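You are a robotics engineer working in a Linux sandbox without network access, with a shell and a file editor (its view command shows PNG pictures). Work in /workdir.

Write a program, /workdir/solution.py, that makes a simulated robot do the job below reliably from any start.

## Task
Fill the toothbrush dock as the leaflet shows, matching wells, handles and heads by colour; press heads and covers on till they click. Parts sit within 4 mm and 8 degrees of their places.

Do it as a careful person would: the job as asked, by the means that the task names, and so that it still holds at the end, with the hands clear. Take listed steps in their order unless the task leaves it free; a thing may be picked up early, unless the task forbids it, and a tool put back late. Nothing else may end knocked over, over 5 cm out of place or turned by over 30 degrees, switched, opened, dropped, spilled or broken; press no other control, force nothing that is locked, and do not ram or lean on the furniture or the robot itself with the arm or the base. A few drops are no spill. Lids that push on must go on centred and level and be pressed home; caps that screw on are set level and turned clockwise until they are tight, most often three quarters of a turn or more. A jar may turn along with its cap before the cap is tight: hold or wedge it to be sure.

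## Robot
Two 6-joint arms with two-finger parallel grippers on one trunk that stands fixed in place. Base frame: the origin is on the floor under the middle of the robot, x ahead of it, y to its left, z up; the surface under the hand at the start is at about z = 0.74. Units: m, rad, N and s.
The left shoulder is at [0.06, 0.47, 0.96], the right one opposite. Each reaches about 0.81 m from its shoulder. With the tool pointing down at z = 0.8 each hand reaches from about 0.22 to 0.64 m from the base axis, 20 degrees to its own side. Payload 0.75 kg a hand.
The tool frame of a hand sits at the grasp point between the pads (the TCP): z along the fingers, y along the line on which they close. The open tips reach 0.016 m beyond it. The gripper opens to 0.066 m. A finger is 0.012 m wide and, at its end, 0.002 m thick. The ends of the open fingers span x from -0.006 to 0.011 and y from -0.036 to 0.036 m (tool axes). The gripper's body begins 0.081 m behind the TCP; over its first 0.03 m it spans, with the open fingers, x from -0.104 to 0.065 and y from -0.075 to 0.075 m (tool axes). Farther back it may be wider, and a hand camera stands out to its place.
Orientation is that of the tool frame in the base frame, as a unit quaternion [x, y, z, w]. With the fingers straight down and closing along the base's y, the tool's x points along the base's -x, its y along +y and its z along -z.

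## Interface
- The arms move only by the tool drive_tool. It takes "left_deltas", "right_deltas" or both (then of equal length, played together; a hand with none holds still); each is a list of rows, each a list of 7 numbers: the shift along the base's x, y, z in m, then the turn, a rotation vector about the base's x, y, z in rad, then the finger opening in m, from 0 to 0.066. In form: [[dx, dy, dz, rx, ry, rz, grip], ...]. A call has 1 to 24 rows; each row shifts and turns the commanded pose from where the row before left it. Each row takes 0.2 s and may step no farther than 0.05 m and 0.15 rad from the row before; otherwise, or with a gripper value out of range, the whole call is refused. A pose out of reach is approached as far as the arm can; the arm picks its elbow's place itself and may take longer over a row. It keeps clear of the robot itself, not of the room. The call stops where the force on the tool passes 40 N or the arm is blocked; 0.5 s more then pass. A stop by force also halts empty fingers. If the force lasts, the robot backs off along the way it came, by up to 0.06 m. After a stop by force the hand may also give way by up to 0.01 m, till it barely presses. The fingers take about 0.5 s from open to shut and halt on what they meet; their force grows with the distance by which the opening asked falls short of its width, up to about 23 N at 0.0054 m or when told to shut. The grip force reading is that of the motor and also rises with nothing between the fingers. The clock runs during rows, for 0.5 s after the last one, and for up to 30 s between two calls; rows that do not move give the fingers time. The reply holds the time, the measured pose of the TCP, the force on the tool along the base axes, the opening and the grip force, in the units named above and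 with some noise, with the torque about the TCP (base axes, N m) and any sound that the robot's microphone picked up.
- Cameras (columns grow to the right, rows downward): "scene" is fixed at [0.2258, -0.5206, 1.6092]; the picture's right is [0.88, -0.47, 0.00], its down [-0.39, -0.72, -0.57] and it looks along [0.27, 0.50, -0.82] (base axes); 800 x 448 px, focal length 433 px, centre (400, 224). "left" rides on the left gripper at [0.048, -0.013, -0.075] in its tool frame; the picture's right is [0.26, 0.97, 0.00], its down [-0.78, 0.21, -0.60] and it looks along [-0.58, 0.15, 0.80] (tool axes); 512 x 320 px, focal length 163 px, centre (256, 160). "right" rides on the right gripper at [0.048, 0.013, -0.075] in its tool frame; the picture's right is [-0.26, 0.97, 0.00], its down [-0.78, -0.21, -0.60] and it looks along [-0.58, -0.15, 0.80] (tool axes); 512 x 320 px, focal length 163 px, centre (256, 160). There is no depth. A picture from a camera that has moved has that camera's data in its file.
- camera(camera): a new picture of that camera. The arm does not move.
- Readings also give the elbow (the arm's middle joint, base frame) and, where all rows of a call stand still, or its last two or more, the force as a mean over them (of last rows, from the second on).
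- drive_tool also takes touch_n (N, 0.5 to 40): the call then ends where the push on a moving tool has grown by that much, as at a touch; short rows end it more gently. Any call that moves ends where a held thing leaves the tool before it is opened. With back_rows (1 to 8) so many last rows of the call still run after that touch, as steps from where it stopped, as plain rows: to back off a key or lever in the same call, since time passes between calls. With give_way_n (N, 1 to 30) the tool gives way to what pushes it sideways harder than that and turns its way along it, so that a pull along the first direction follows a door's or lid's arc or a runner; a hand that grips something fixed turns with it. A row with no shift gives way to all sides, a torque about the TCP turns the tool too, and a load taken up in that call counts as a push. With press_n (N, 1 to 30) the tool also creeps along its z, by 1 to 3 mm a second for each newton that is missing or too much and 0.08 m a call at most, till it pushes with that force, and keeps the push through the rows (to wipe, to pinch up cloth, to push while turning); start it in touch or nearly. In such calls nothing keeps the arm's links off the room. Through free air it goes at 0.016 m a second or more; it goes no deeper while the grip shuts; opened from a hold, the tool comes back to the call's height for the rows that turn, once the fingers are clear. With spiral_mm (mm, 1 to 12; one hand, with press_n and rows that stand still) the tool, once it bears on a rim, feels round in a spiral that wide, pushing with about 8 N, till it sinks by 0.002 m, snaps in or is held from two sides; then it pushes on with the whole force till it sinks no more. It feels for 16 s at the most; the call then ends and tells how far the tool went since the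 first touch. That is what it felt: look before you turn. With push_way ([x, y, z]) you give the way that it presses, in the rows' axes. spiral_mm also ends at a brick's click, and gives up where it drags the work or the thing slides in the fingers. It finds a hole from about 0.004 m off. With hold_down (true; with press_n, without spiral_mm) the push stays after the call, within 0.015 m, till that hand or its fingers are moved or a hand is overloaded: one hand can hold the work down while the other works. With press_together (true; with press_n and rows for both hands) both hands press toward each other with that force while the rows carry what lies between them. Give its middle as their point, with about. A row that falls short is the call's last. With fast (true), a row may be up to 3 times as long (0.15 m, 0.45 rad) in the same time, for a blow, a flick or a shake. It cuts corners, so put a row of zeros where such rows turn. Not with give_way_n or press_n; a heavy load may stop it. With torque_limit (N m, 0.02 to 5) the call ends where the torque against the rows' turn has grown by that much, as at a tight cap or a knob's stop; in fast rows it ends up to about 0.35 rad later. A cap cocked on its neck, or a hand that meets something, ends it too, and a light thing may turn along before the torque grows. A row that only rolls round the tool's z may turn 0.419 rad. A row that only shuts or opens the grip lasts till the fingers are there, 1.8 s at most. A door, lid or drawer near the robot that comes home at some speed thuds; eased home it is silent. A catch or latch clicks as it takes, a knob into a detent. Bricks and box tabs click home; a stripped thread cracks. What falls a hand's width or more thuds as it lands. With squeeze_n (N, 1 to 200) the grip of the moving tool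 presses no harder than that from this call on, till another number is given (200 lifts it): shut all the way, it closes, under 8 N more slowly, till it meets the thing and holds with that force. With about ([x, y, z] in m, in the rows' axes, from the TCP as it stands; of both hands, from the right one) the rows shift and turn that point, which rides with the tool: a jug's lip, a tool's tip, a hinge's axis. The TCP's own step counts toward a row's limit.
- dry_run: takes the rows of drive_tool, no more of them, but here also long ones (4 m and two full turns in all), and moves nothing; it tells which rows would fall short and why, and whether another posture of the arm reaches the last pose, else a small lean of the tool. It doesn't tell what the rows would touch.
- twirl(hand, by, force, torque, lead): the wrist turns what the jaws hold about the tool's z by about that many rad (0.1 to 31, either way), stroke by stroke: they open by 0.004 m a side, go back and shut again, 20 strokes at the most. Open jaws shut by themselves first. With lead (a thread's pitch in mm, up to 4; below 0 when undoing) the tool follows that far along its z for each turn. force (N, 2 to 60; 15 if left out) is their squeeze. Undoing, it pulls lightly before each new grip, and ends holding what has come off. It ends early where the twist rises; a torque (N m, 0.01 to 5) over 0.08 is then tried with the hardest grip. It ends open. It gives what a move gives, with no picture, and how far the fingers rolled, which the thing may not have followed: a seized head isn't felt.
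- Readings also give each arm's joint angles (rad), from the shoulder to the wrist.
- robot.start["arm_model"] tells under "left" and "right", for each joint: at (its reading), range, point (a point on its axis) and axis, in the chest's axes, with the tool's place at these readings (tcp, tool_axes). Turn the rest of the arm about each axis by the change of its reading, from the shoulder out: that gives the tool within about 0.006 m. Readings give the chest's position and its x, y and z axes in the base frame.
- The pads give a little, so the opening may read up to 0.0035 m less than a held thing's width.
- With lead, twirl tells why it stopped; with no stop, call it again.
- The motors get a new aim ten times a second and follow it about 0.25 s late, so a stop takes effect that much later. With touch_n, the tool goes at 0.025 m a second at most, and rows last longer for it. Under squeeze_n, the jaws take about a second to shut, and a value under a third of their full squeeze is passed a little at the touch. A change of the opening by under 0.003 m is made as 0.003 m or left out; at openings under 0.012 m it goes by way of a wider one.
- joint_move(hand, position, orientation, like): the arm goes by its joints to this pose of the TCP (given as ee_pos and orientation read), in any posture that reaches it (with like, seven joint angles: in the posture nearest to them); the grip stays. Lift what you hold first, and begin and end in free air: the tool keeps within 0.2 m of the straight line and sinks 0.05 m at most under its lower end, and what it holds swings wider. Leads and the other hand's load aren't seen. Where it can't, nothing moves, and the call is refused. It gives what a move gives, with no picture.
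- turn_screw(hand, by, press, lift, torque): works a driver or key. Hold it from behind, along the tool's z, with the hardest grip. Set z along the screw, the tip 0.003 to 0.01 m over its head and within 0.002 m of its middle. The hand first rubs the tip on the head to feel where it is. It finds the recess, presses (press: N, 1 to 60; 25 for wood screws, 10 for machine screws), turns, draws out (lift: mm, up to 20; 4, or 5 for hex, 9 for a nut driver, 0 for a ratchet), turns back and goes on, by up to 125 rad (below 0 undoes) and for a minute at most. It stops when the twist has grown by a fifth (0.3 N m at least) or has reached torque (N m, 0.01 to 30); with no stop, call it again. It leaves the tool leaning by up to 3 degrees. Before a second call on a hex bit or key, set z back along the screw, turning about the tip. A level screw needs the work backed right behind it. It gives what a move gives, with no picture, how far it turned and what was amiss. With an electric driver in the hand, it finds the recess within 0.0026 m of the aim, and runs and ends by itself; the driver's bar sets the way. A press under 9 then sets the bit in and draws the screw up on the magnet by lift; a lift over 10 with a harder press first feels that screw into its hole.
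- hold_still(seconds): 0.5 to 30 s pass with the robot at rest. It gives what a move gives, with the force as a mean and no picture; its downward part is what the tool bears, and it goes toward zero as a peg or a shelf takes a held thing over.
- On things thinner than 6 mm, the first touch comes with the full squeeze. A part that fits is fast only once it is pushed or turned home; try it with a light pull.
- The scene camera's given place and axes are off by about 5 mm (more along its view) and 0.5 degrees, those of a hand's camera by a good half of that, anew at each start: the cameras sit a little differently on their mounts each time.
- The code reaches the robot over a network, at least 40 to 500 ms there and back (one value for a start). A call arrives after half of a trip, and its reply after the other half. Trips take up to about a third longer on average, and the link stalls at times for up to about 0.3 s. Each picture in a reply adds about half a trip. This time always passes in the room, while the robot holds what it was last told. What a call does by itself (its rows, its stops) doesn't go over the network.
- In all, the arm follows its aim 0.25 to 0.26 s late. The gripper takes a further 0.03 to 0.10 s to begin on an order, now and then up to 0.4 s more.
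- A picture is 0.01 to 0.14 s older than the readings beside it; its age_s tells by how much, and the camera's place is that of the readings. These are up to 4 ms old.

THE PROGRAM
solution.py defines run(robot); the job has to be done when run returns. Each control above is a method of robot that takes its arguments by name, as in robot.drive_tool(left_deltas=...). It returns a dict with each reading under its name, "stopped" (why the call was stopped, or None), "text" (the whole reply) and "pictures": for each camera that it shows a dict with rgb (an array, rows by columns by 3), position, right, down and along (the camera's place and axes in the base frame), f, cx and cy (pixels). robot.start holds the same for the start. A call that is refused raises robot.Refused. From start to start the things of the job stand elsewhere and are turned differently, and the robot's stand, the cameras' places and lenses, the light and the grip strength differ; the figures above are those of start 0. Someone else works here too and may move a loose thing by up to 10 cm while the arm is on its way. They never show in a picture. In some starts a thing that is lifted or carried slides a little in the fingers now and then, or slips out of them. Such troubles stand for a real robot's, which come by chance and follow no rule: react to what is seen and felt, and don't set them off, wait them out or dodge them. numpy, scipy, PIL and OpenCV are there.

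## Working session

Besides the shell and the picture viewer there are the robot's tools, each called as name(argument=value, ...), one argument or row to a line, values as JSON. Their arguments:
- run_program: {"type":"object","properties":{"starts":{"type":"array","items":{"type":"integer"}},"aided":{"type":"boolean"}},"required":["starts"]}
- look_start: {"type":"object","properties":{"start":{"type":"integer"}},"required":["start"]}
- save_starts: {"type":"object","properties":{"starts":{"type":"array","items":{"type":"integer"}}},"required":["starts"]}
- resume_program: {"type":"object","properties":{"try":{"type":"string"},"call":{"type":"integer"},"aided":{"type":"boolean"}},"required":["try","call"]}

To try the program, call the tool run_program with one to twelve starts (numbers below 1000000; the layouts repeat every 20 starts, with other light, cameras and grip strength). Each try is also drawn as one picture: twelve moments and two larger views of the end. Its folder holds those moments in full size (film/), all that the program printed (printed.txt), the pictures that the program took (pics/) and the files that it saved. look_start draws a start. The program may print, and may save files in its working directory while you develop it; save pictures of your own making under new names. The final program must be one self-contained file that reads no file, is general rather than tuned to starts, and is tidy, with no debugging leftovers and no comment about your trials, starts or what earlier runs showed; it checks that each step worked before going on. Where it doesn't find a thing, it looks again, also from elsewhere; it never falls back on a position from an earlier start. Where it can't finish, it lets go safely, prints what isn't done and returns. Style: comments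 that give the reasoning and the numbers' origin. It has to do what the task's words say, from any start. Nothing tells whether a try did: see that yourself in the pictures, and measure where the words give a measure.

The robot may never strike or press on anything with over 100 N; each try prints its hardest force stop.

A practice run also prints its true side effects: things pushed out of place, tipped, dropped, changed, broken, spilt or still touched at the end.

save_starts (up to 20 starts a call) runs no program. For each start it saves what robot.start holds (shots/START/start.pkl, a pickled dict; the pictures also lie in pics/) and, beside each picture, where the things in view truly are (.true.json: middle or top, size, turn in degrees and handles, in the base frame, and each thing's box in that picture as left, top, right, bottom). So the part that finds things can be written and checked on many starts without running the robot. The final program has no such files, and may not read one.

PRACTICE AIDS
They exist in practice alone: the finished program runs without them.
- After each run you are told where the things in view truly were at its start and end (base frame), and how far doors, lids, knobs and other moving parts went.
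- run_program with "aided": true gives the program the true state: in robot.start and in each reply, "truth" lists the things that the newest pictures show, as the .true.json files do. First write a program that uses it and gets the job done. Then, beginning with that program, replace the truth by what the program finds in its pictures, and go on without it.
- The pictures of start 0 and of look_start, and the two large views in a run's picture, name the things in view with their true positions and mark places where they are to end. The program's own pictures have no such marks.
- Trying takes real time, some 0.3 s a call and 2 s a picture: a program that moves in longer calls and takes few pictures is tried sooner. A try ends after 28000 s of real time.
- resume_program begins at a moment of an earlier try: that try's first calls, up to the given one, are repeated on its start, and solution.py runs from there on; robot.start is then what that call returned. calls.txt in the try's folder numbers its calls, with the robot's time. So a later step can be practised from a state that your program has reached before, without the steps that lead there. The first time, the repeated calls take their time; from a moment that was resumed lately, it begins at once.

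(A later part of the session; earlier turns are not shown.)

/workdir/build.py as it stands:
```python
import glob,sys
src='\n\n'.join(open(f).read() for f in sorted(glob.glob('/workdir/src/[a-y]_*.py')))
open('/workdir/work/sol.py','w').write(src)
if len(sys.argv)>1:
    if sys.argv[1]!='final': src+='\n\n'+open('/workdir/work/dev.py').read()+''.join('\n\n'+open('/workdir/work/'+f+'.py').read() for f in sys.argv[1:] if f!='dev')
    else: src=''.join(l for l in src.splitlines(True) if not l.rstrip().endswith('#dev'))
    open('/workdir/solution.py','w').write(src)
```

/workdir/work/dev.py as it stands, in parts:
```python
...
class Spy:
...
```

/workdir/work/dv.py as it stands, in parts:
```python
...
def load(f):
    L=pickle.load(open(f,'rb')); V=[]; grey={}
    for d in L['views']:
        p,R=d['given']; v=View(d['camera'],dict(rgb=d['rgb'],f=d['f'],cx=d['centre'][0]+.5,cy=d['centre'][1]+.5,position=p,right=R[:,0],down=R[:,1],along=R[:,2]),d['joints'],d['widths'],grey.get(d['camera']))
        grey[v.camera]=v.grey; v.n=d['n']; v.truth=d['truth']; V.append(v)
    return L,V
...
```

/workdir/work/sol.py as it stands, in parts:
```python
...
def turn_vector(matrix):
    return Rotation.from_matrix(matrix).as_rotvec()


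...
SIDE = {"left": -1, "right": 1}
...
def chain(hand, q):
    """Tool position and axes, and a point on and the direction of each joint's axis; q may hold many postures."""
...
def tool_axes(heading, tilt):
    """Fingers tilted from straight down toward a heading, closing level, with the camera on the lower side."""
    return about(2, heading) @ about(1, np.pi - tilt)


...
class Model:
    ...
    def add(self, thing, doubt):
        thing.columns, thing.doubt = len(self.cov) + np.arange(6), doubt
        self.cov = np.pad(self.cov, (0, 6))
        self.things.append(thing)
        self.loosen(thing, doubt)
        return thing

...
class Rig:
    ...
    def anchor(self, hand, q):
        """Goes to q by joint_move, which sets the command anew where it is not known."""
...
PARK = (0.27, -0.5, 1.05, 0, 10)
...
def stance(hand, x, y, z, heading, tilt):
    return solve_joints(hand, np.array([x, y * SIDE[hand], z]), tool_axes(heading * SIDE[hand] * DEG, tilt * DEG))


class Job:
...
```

```bash
cd /workdir && ls shots/0 shots/0/pics && python3 -c "
import json
d=json.load(open('shots/0/pics/000_scene.true.json'))
print(type(d))
L=d if isinstance(d,list) else d['things']
seen=set()
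for t in L:
    k=t['name'].split()[-1]
    if k in seen: continue
    seen.add(k); print(t)
"; ls runs | tail -8; grep -n '!!' runs/012_start7/debug.txt | head; grep -n '!!' runs/012_start*/debug.txt | grep -v snap | cut -c1-260 | head -20
```

```text
shots/0:
pics
start.pkl

shots/0/pics:
000_left.json
000_left.png
000_left.true.json
000_right.json
000_right.png
000_right.true.json
000_scene.json
000_scene.png
000_scene.true.json
<class 'dict'>
{'name': 'toothbrush dock', 'centre': [0.539, 0.015, 0.758], 'size': [0.3, 0.08, 0.036], 'yaw': -27.0, 'tilt': 0, 'foot_top_z': [0.74, 0.776], 'box': [349, 198, 476, 232]}
{'name': 'blue toothbrush handle', 'centre': [0.549, 0.307, 0.817], 'size': [0.028, 0.028, 0.139], 'yaw': -89.0, 'tilt': 0, 'foot_top_z': [0.748, 0.887], 'box': [357, 110, 370, 144]}
{'name': 'toothpaste pump', 'centre': [0.507, 0.124, 0.774], 'size': [0.034, 0.034, 0.126], 'yaw': 88.0, 'tilt': 73, 'foot_top_z': [0.739, 0.809], 'box': [367, 175, 395, 201]}
{'name': 'blue brush head', 'centre': [0.488, -0.24, 0.782], 'size': [0.015, 0.015, 0.068], 'yaw': -90.0, 'tilt': 0, 'foot_top_z': [0.748, 0.816], 'box': [446, 298, 455, 318]}
{'name': 'brush cover', 'centre': [0.428, -0.368, 0.753], 'size': [0.026, 0.026, 0.084], 'yaw': 179.0, 'tilt': 90, 'foot_top_z': [0.739, 0.766], 'box': [441, 359, 474, 406]}
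{'name': 'handle board', 'centre': [0.516, 0.306, 0.744], 'size': [0.2, 0.13, 0.008], 'yaw': -89.0, 'tilt': 0, 'foot_top_z': [0.74, 0.748], 'box': [346, 120, 372, 163]}
009_start27
009_start28
010_start14
011_start14
012_start0
012_start14
012_start2
012_start7
168:  !! 199 heard: snap
200:  !! 238 heard: snap
231:  !! 275 heard: snap
240:  !! 287 right hand out of reach, approached as far as the arm can: row 6 (row 6: the arm can't take that pose from this posture; short by 0.023 m and 0.07 rad)
244:  !! 292 right hand out of reach, approached as far as the arm can: row 1 (row 1: the arm can't take that pose from this posture; short by 0.022 m and 0.07 rad)
runs/012_start0/debug.txt:41:  !! 39 right hand out of reach, approached as far as the arm can: row 4 (row 4: the arm would meet the robot's body; short by 0.011 m and 0.017 rad)
runs/012_start0/debug.txt:55:  !! 68 right hand out of reach, approached as far as the arm can: row 14 (row 14: joint 6 at its end (1 is at the shoulder); short by 0.018 m and 0.087 rad)
runs/012_start14/debug.txt:142:  !! 177 heard: thud | stopped in row 7 (right hand): the held thing left the tool; the commanded pose is now the measured one
runs/012_start7/debug.txt:240:  !! 287 right hand out of reach, approached as far as the arm can: row 6 (row 6: the arm can't take that pose from this posture; short by 0.023 m and 0.07 rad)
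runs/012_start7/debug.txt:244:  !! 292 right hand out of reach, approached as far as the arm can: row 1 (row 1: the arm can't take that pose from this posture; short by 0.022 m and 0.07 rad)
```

View /workdir/start0/pics/000_scene.png

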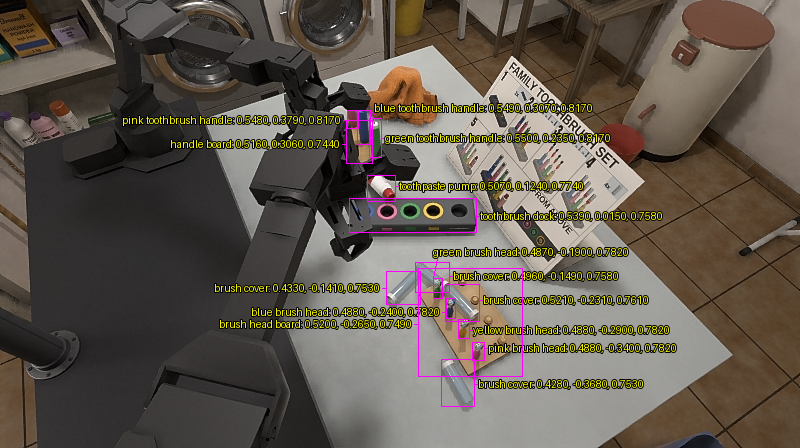

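```bash
cd /workdir && ls runs/012_start7 runs/012_start7/film; python3 -c "
import json
d=json.load(open('shots/0/pics/000_scene.true.json'))
print({k:(v if k!='things' else len(v)) for k,v in d.items()})"; sed -n 232,250p runs/012_start7/debug.txt | cut -c1-200; sed -n '39p;68p;287p' runs/012_start0/calls.txt | cut -c1-200
```

```text
runs/012_start7:
calls.txt
debug.txt
film
film.png
log.pkl
pics
printed.txt
solution.py

runs/012_start7/film:
00_0s.png
01_40s.png
02_109s.png
03_142s.png
04_175s.png
05_226s.png
06_285s.png
07_355s.png
08_409s.png
09_438s.png
10_483s.png
11_543s.png
{'time_s': 0.0, 'things': 16}
  push 15 [-0.9 -1.5  1.3] [ 0.3 -0.4  9.7]
  push 20 [-0.9 -0.9  0.5] [-3.6 -3.7 18.7]
  push 25 [-0.8 -0.7  0.4] [ 3.2  3.3 22.6]
  push 30 [-1.3 -1.2 -0.8] [-1.9 -3.1 27.2]
  look yellow head [ 58 122] yellow handle [ 56 107]
   vs truth yellow head [ 5.6 -1.9 -0. ] tilt 1.0/0 [0.873, 0.941] hold 
   vs truth yellow handle [ 5.6 -1.5  0.2] tilt 0.2/0 [0.752, 0.891] hold 
green head right t 476 cost 0.74 slant 60 [19.   0.  12.5] q [ 1.   0.9  0.9 -0.9  0.5  1.1]
  !! 287 right hand out of reach, approached as far as the arm can: row 6 (row 6: the arm can't take that pose from this posture; short by 0.023 m and 0.07 rad)
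keys {'right hand out of reach, approached as far as the arm can'}
  look green head [32 32]
   vs truth green head [ 3.3 -1.8 -0.1] tilt 0.4/0 [0.748, 0.816] hold 
  !! 292 right hand out of reach, approached as far as the arm can: row 1 (row 1: the arm can't take that pose from this posture; short by 0.022 m and 0.07 rad)
    settle [  8.5 104.1  97.8]
    settle [  9.8 104.6  97.6]
    settle [ 11.9 104.   99.4]
    settle [  9.9 104.2  97.7]
    settle [ 10.6 102.8  97.5]
    settle [ 10.9 100.7  96. ]
39 101.5 s drive_tool
68 152.8 s drive_tool
```

View /workdir/runs/012_start7/film.png

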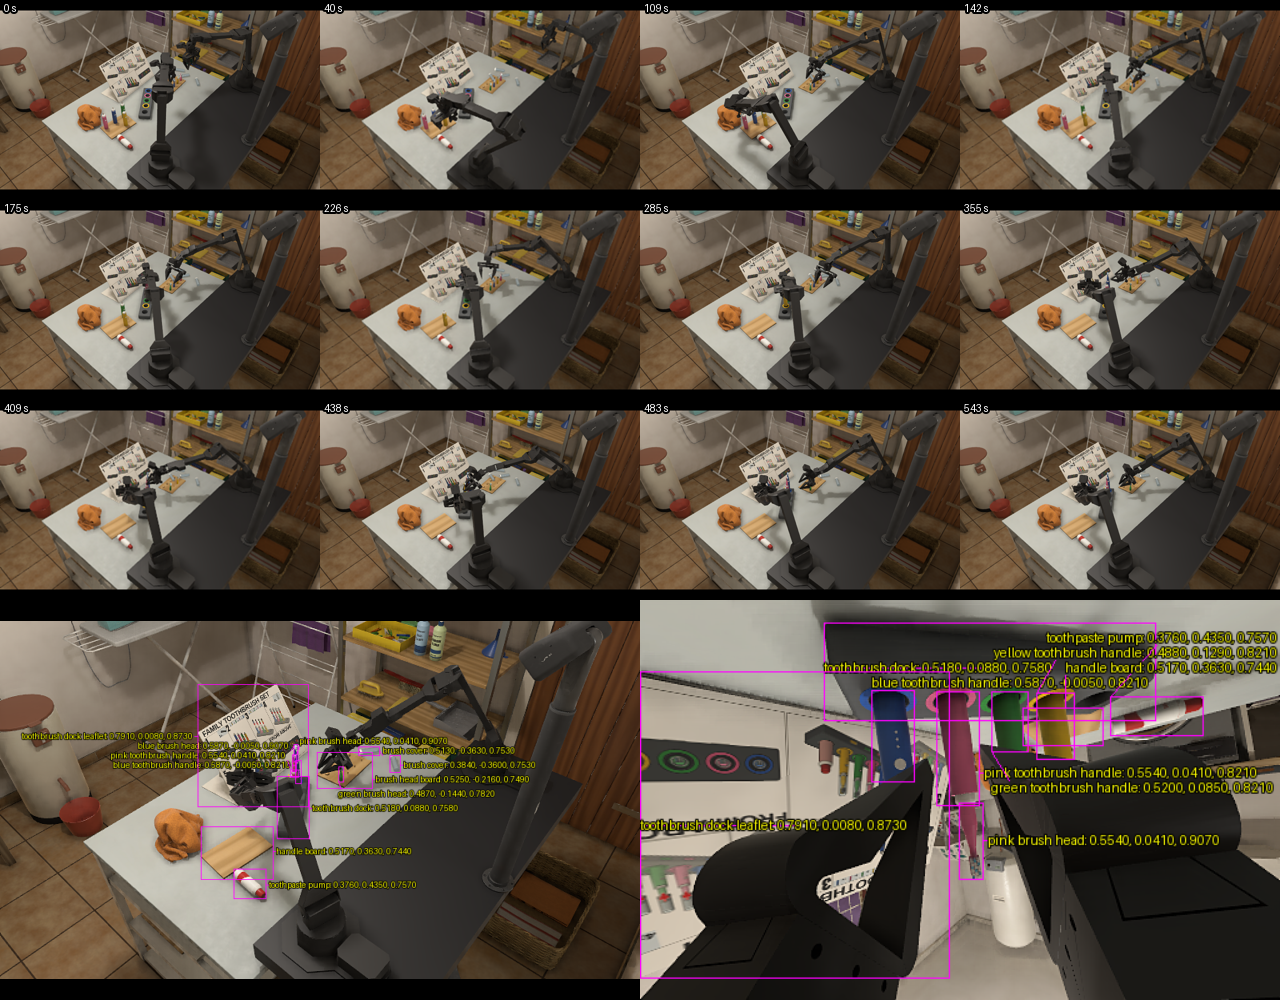

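```bash
cd /workdir/work && python3 ../build.py && cat > t30.py <<'E'
import pickle,sys,numpy as np
np.set_printoptions(precision=2,suppress=True,linewidth=200)
for run,calls in (('012_start0',(39,68)),('012_start7',(287,))):
    L=pickle.load(open(f'../runs/{run}/log.pkl','rb'))
    for c in calls:
        for m in L['moves']:
            if m[-1]>=c:
                print(run,c,m[0],'n',m[-1],'\n from',m[1],'\n path',m[2],'\n got',m[3]); break
E
python3 t30.py; cat t22.py | head -50
```

```text
012_start0 39 right n 39 
 from [-0.16 -0.6   2.15  0.03  1.42 -0.17] 
 path [[ 1.46  0.85  1.56  0.69 -0.71 -0.52]] 
 got [ 1.39  0.78  1.6   0.67 -0.61 -0.51]
012_start0 68 right n 69 
 from [ 1.39  0.79  1.58  0.67 -0.61 -0.51] 
 path [[ 0.83  0.54  1.58 -0.96  0.64  1.44]] 
 got [ 0.99  0.66  1.5  -2.78 -0.2   3.03]
012_start7 287 right n 287 
 from [ 0.84  0.74  1.23  1.17  0.36 -1.32] 
 path [[ 0.7   0.4   2.25  0.24 -0.55 -0.12]
 [ 0.7   0.56  2.23  0.2  -0.69 -0.06]] 
 got [ 0.78  0.6   1.63  1.11  0.01 -1.16]
# dry planning of the whole job on a saved model
from dv import *
import sol
def dry(m):
    for t in m.things: t.pegs=[]; t.carrier=None
    job=Job.__new__(Job); job.model=m
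    class R: joints={h:stance(h,*PARK) for h in SIDE}
    job.rig=R; out=[]
    def fit(part,carrier,plan):
        part.position,w=job.seat(part.kind,carrier,part.colour); part.axes=EYE; part.carrier=carrier
        out.append('%s%s%s %.1f/%.0f'%(part.kind[:2],(part.colour or ' ')[0],plan.hand[0].upper(),plan.cost,angle_between(-plan.hold.ways[0],UP)/DEG))
    def aside(part,plan,goal):
        part.position,part.axes=goal[0],frame_along(goal[1]); out.append('[%s %s %.1f %s]'%(part.kind,plan.hand[0].upper(),plan.cost,'up' if goal[1][2]>.5 else 'lie'))
        if len(out)>30: raise Trouble('loop')
    job.fit,job.set_aside,job.travel=fit,aside,lambda *a:None; t0=time.time()
    try: job.work()
    except Trouble as e: out.append('TROUBLE '+str(e))
    print(*out,'%.0fs'%(time.time()-t0),sep=', ')
if __name__=='__main__':
    for i in sys.argv[1:]: dry(pickle.load(open('m%s.pkl'%i,'rb')))
```

```bash
cd /workdir/work && python3 -c "
from sol import *
np.set_printoptions(precision=3,suppress=True)
for q in ([1.46,.85,1.56,.69,-.71,-.52],[1.39,.78,1.6,.67,-.61,-.51]):
    p,a,pts,_=chain('right',np.array(q)); print(p,a[:,2],pts[2:4])
"
cat > p_probe.py <<'E'
def run(robot):
    job=Job(Spy(robot)); rig=job.rig
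    for hand in SIDE: rig.anchor(hand, stance(hand,*PARK))
    hand='right'
    p0,a0=chain(hand,rig.command[hand])[:2]
    for x,y in [(x,y) for y in (-0.25,-0.1,0.0) for x in (0.05,0.12,0.18,0.22,0.26,0.3)]:
        a=tool_axes(np.arctan2(y+.47,x-.06),0.0)
        rows=[[*(np.array([x,y,1.05])-p0),*turn_vector(a@a0.T),0.066]]+[[0,0,-0.015,0,0,0,0.066]]*22
        r=robot.dry_run(right_deltas=[[float(v) for v in row] for row in rows])
        print(x,y,r['text'][:230].replace('\n',' | '))
E
cd .. && python3 build.py p_probe
```

```text
[0.213 0.158 0.844] [ 0.51   0.829 -0.228] [[ 0.089 -0.207  1.113]
 [ 0.111 -0.008  0.89 ]]
[0.245 0.145 0.858] [ 0.51   0.812 -0.283] [[ 0.106 -0.221  1.131]
 [ 0.143 -0.017  0.914]]
```

run_program(
  starts=[0],
  aided=true,
)

```text
start 0: the program ran to its end; ended at 7 s after 20 calls; force stops 0; side effects: none; picture: runs/013_start0/film.png
truly, at the start (base frame, m): toothbrush dock middle [0.539, 0.015, 0.758], turned -27.0 degrees; blue toothbrush handle middle [0.549, 0.307, 0.817], turned -89.0 degrees; pink toothbrush handle middle [0.548, 0.379, 0.817], turned -89.0 degrees; green toothbrush handle middle [0.55, 0.235, 0.817], turned -89.0 degrees; yellow toothbrush handle middle [0.484, 0.27, 0.817], turned -89.0 degrees; toothpaste pump middle [0.507, 0.124, 0.774], turned 88.0 degrees; blue brush head middle [0.488, -0.24, 0.782], turned -90.0 degrees; brush cover middle [0.428, -0.368, 0.753], turned 179.0 degrees; pink brush head middle [0.488, -0.34, 0.782], turned -90.0 degrees; brush cover middle [0.496, -0.149, 0.758], turned 162.0 degrees; green brush head middle [0.487, -0.19, 0.782], turned -90.0 degrees; brush cover middle [0.521, -0.231, 0.761], turned -171.0 degrees; yellow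 brush head middle [0.488, -0.29, 0.782], turned -90.0 degrees; brush cover middle [0.433, -0.141, 0.753], turned 20.0 degrees; handle board middle [0.516, 0.306, 0.744], turned -89.0 degrees; brush head board middle [0.52, -0.265, 0.749], turned -90.0 degrees
truly, at the end (base frame, m): toothbrush dock middle [0.539, 0.015, 0.758], turned -27.0 degrees; blue toothbrush handle middle [0.549, 0.307, 0.817], turned -89.0 degrees; pink toothbrush handle middle [0.548, 0.379, 0.817], turned -89.0 degrees; green toothbrush handle middle [0.55, 0.235, 0.817], turned -89.0 degrees; yellow toothbrush handle middle [0.484, 0.27, 0.817], turned -89.0 degrees; toothpaste pump middle [0.507, 0.124, 0.774], turned 88.0 degrees; blue brush head middle [0.488, -0.24, 0.782], turned -90.0 degrees; brush cover middle [0.428, -0.368, 0.753], turned 179.0 degrees; pink brush head middle [0.488, -0.34, 0.782], turned -90.0 degrees; brush cover middle [0.496, -0.149, 0.758], turned 162.0 degrees; green brush head middle [0.487, -0.19, 0.782], turned -90.0 degrees; brush cover middle [0.521, -0.231, 0.761], turned -171.0 degrees; yellow brush head middle [0.488, -0.29, 0.782], turned -90.0 degrees; brush cover middle [0.433, -0.141, 0.753], turned 20.0 degrees; handle board middle [0.516, 0.306, 0.744], turned -89.0 degrees
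 15, 16, 17, 18, 19, 20, 21, 22, 23 (row 15: the arm would meet the robot's body; short by 0.013 m and 0.0 rad; no clear posture reaches the last pose from here)
0.18 -0.25 right hand would fall short: row 15, 16, 17, 18, 19, 20, 21, 22, 23 (row 15: the arm would meet the robot's body; short by 0.013 m and 0.0 rad; no clear posture reaches the last pose from here)
0.22 -0.25 right hand would fall short: row 16, 17, 18, 19, 20, 21, 22, 23 (row 16: the arm would meet the robot's body; short by 0.005 m and 0.0 rad; no clear posture reaches the last pose from here; it does with the tool turned by [-0.087,
0.26 -0.25 every row is in reach
0.3 -0.25 every row is in reach
0.05 -0.1 right hand would fall short: row 15, 16, 17, 18, 19, 20, 21, 22, 23 (row 15: the arm would meet the robot's body; short by 0.013 m and 0.0 rad; no clear posture reaches the last pose from here)
0.12 -0.1 right hand would fall short: row 15, 16, 17, 18, 19, 20, 21, 22, 23 (row 15: the arm would meet the robot's body; short by 0.013 m and 0.0 rad; no clear posture reaches the last pose from here)
0.18 -0.1 right hand would fall short: row 15, 16, 17, 18, 19, 20, 21, 22, 23 (row 15: the arm would meet the robot's body; short by 0.013 m and 0.0 rad; no clear posture reaches the last pose from here)
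0.22 -0.1 right hand would fall short: row 16, 17, 18, 19, 20, 21, 22, 23 (row 16: the arm would meet the robot's body; short by 0.01 m and 0.0 rad; no clear posture reaches the last pose from here; it does with the tool turned by [-0.192, 
0.26 -0.1 every row is in reach
0.3 -0.1 every row is in reach
0.05 0.0 right hand would fall short: row 15, 16, 17, 18, 19, 20, 21, 22, 23 (row 15: the arm would meet the robot's body; short by 0.013 m and 0.0 rad; no clear posture reaches the last pose from here)
0.12 0.0 right hand would fall short: row 15, 16, 17, 18, 19, 20, 21, 22, 23 (row 15: the arm would meet the robot's body; short by 0.013 m and 0.0 rad; no clear posture reaches the last pose from here)
0.18 0.0 right hand would fall short: row 15, 16, 17, 18, 19, 20, 21, 22, 23 (row 15: the arm would meet the robot's body; short by 0.013 m and 0.0 rad; no clear posture reaches the last pose from here)
0.22 0.0 right hand would fall short: row 16, 17, 18, 19, 20, 21, 22, 23 (row 16: the arm would meet the robot's body; short by 0.01 m and 0.0 rad; no clear posture reaches the last pose from here; it does with the tool turned by [0.175, 0
0.26 0.0 every row is in reach
0.3 0.0 every row is in reach
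```

```bash
cd /workdir/work && grep -n "def from_truth" -A22 dv.py; python3 -c "
import json,glob
for s in range(20):
    T={}
    for f in glob.glob(f'/workdir/shots/{s}/pics/*.true.json'):
        for t in json.load(open(f))['things']: T[(t['name'],tuple(t['centre']))]=t
    d=[t for t in T.values() if t['name']=='toothbrush dock']
    odd=[(t['name'][-14:],t['centre'],t['size']) for t in T.values() if t['name'].split()[-1] not in ('dock','handle','head','cover','pump','board','leaflet')]
    lf=[(t['centre'][:2],t['yaw']) for t in T.values() if 'leaflet' in t['name']]
    print(s,len(T),d[0]['centre'][:2] if d else None,d[0]['yaw'] if d else None,lf,odd)
"
```

```text
20:def from_truth(t):
21-    n=t['name']; c=np.array(t['centre'],float); Z=about(2,t.get('yaw',0)*DEG)
22-    if n=='toothbrush dock': return Thing('dock',COLOURS,[*c[:2],TABLE],Z)
23-    if 'board' in n: return Thing('board',None,[*c[:2],TABLE],Z)
24-    kind=n.split()[-1]
25-    if kind not in PROFILES: return None
26-    th=Thing(kind,n.split()[0] if kind in('handle','head') else None,c,Z@about(1,t['tilt']*DEG))
27-    th.position=c-th.axes[:,2]*th.length/2
28-    if t['tilt']==0: th.position[2]=t['foot_top_z'][0]
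29-    return th
30-def side(v,p,R,L,sc=6,w=22):
31-    """picture on the plane through the axis that faces the camera"""
32-    a=R[:,2]; e=unit(np.cross(a,v.position-p)); zz,xx=np.mgrid[L/MM+8:-8:-1/sc,-w:w:1/sc]
33-    px=v.project(p+zz[...,None]*MM*a+xx[...,None]*MM*e)[0].astype(np.float32)
34-    im=cv2.remap(np.ascontiguousarray(v.rgb[:,:,::-1]),px,None,cv2.INTER_CUBIC)
35-    for z in range(0,int(L/MM)+8,5):
36-        y=int((L/MM+8-z)*sc); cv2.line(im,(0,y),(12 if z%10 else 22,y),(0,0,0),1)
37-        if z%10==0: cv2.putText(im,str(z),(2,y-2),0,.35,(0,0,200),1)
38-    return im
39-def load(f):
40-    L=pickle.load(open(f,'rb')); V=[]; grey={}
41-    for d in L['views']:
42-        p,R=d['given']; v=View(d['camera'],dict(rgb=d['rgb'],f=d['f'],cx=d['centre'][0]+.5,cy=d['centre'][1]+.5,position=p,right=R[:,0],down=R[:,1],along=R[:,2]),d['joints'],d['widths'],grey.get(d['camera']))
0 16 [0.539, 0.015] -27.0 [] []
1 16 [0.514, 0.008] 37.0 [] []
2 16 [0.491, 0.146] -169.0 [] []
3 16 [0.589, 0.123] -86.0 [] []
4 15 [0.513, 0.063] -157.0 [] []
5 15 [0.572, 0.071] 163.0 [] []
6 16 [0.547, 0.049] -141.0 [] []
7 16 [0.518, 0.088] 126.0 [] []
8 16 [0.581, 0.009] -92.0 [] []
9 16 [0.607, 0.056] -75.0 [] []
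10 16 [0.541, -0.078] 9.0 [] []
11 16 [0.528, 0.075] -111.0 [] []
12 15 [0.493, 0.067] 37.0 [] []
13 15 [0.584, 0.091] -15.0 [] []
14 15 [0.494, 0.015] -35.0 [] []
15 16 [0.514, 0.087] 145.0 [] []
16 16 [0.544, 0.048] 33.0 [] []
17 16 [0.537, 0.025] -169.0 [] []
18 16 [0.514, 0.084] 160.0 [] []
19 15 [0.51, 0.003] -149.0 [] []
```

```bash
cd /workdir/work && python3 -c "
import pickle,glob
for f in sorted(glob.glob('../runs/0*/log.pkl')):
    try: L=pickle.load(open(f,'rb'))
    except Exception as e: continue
    if not isinstance(L,dict): continue
    T=L['truth'].values() if isinstance(L['truth'],dict) else L['truth']
    seen={}
    for t in T:
        if t['name'].split()[-1] not in ('handle','head','cover','pump','board'): seen[t['name'][-8:]]=(t['centre'],t['size'],t.get('yaw'))
    print(f[8:20],seen)
" | cut -c1-260
```

```text
Traceback (most recent call last):
  File "<string>", line 10, in <module>
    if t['name'].split()[-1] not in ('handle','head','cover','pump','board'): seen[t['name'][-8:]]=(t['centre'],t['size'],t.get('yaw'))
                                                                                                                ~^^^^^^^^
KeyError: 'size'
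```

```bash
cd /workdir/work && python3 -c "
import pickle,glob
for f in sorted(glob.glob('../runs/0*/log.pkl')):
    try: L=pickle.load(open(f,'rb'))
    except Exception as e: continue
    if not isinstance(L,dict): continue
    T=L['truth'].values() if isinstance(L['truth'],dict) else L['truth']
    seen={}
    for t in T:
        if t['name'].split()[-1] not in ('handle','head','cover','pump','board'): seen[t['name'][-8:]]=(t['centre'],t.get('size'),t.get('yaw'))
    if seen: print(f[8:20],seen)
" | cut -c1-250
```

```text
006_start0/l {'ush dock': ([0.539, 0.015, 0.758], [0.3, 0.08, 0.036], -27.0), ' t-shirt': ([0.712, 0.396, 0.773], None, None), ' leaflet': ([0.809, -0.058, 0.873], [0.42, 0.193, 0.265], -92.0)}
006_start3/l {'ush dock': ([0.589, 0.123, 0.758], [0.3, 0.08, 0.036], -86.0), ' t-shirt': ([0.762, 0.496, 0.773], None, None), ' leaflet': ([0.84, 0.075, 0.873], [0.42, 0.193, 0.265], -96.0)}
009_start22/ {'ush dock': ([0.491, 0.146, 0.758], [0.3, 0.08, 0.036], -169.0), ' t-shirt': ([0.712, 0.446, 0.773], None, None), ' leaflet': ([0.788, 0.079, 0.873], [0.42, 0.193, 0.265], -93.0)}
009_start24/ {'ush dock': ([0.513, 0.062, 0.758], [0.3, 0.08, 0.036], -157.0), ' t-shirt': ([0.712, 0.446, 0.773], None, None), ' leaflet': ([0.822, 0.02, 0.873], [0.42, 0.193, 0.265], -87.0)}
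009_start25/ {'ush dock': ([0.572, 0.071, 0.758], [0.3, 0.08, 0.036], 163.0), ' t-shirt': ([0.762, 0.396, 0.773], None, None), ' leaflet': ([0.845, -0.018, 0.873], [0.42, 0.193, 0.265], -90.0)}
009_start26/ {'ush dock': ([0.547, 0.049, 0.758], [0.3, 0.08, 0.036], -141.0), ' t-shirt': ([0.712, 0.446, 0.773], None, None), ' leaflet': ([0.818, 0.104, 0.873], [0.42, 0.193, 0.265], -92.0)}
009_start27/ {'ush dock': ([0.518, 0.088, 0.758], [0.3, 0.08, 0.036], 126.0), ' t-shirt': ([0.712, 0.446, 0.773], None, None), ' leaflet': ([0.791, 0.007, 0.873], [0.42, 0.193, 0.265], -85.0)}
009_start28/ {'ush dock': ([0.581, 0.009, 0.758], [0.3, 0.08, 0.036], -92.0), ' t-shirt': ([0.762, 0.396, 0.773], None, None), ' leaflet': ([0.845, 0.033, 0.873], [0.42, 0.193, 0.265], -85.0)}
011_start14/ {'ush dock': ([0.494, 0.015, 0.758], [0.3, 0.08, 0.036], -35.0), ' t-shirt': ([0.712, 0.396, 0.773], None, None), ' leaflet': ([0.804, 0.031, 0.873], [0.42, 0.193, 0.265], -86.0)}
012_start0/l {'ush dock': ([0.539, 0.015, 0.758], [0.3, 0.08, 0.036], -27.0), ' t-shirt': ([0.712, 0.396, 0.773], None, None), ' leaflet': ([0.809, -0.058, 0.873], [0.42, 0.193, 0.265], -92.0)}
012_start14/ {'ush dock': ([0.494, 0.015, 0.758], [0.3, 0.08, 0.036], -35.0), ' t-shirt': ([0.712, 0.396, 0.773], None, None), ' leaflet': ([0.804, 0.031, 0.873], [0.42, 0.193, 0.265], -86.0)}
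012_start2/l {'ush dock': ([0.491, 0.146, 0.758], [0.3, 0.08, 0.036], -169.0), ' t-shirt': ([0.712, 0.446, 0.773], None, None), ' leaflet': ([0.788, 0.079, 0.873], [0.42, 0.193, 0.265], -93.0)}
012_start7/l {'ush dock': ([0.518, 0.088, 0.758], [0.3, 0.08, 0.036], 126.0), ' t-shirt': ([0.712, 0.446, 0.773], None, None), ' leaflet': ([0.791, 0.008, 0.873], [0.42, 0.193, 0.265], -85.0)}
```

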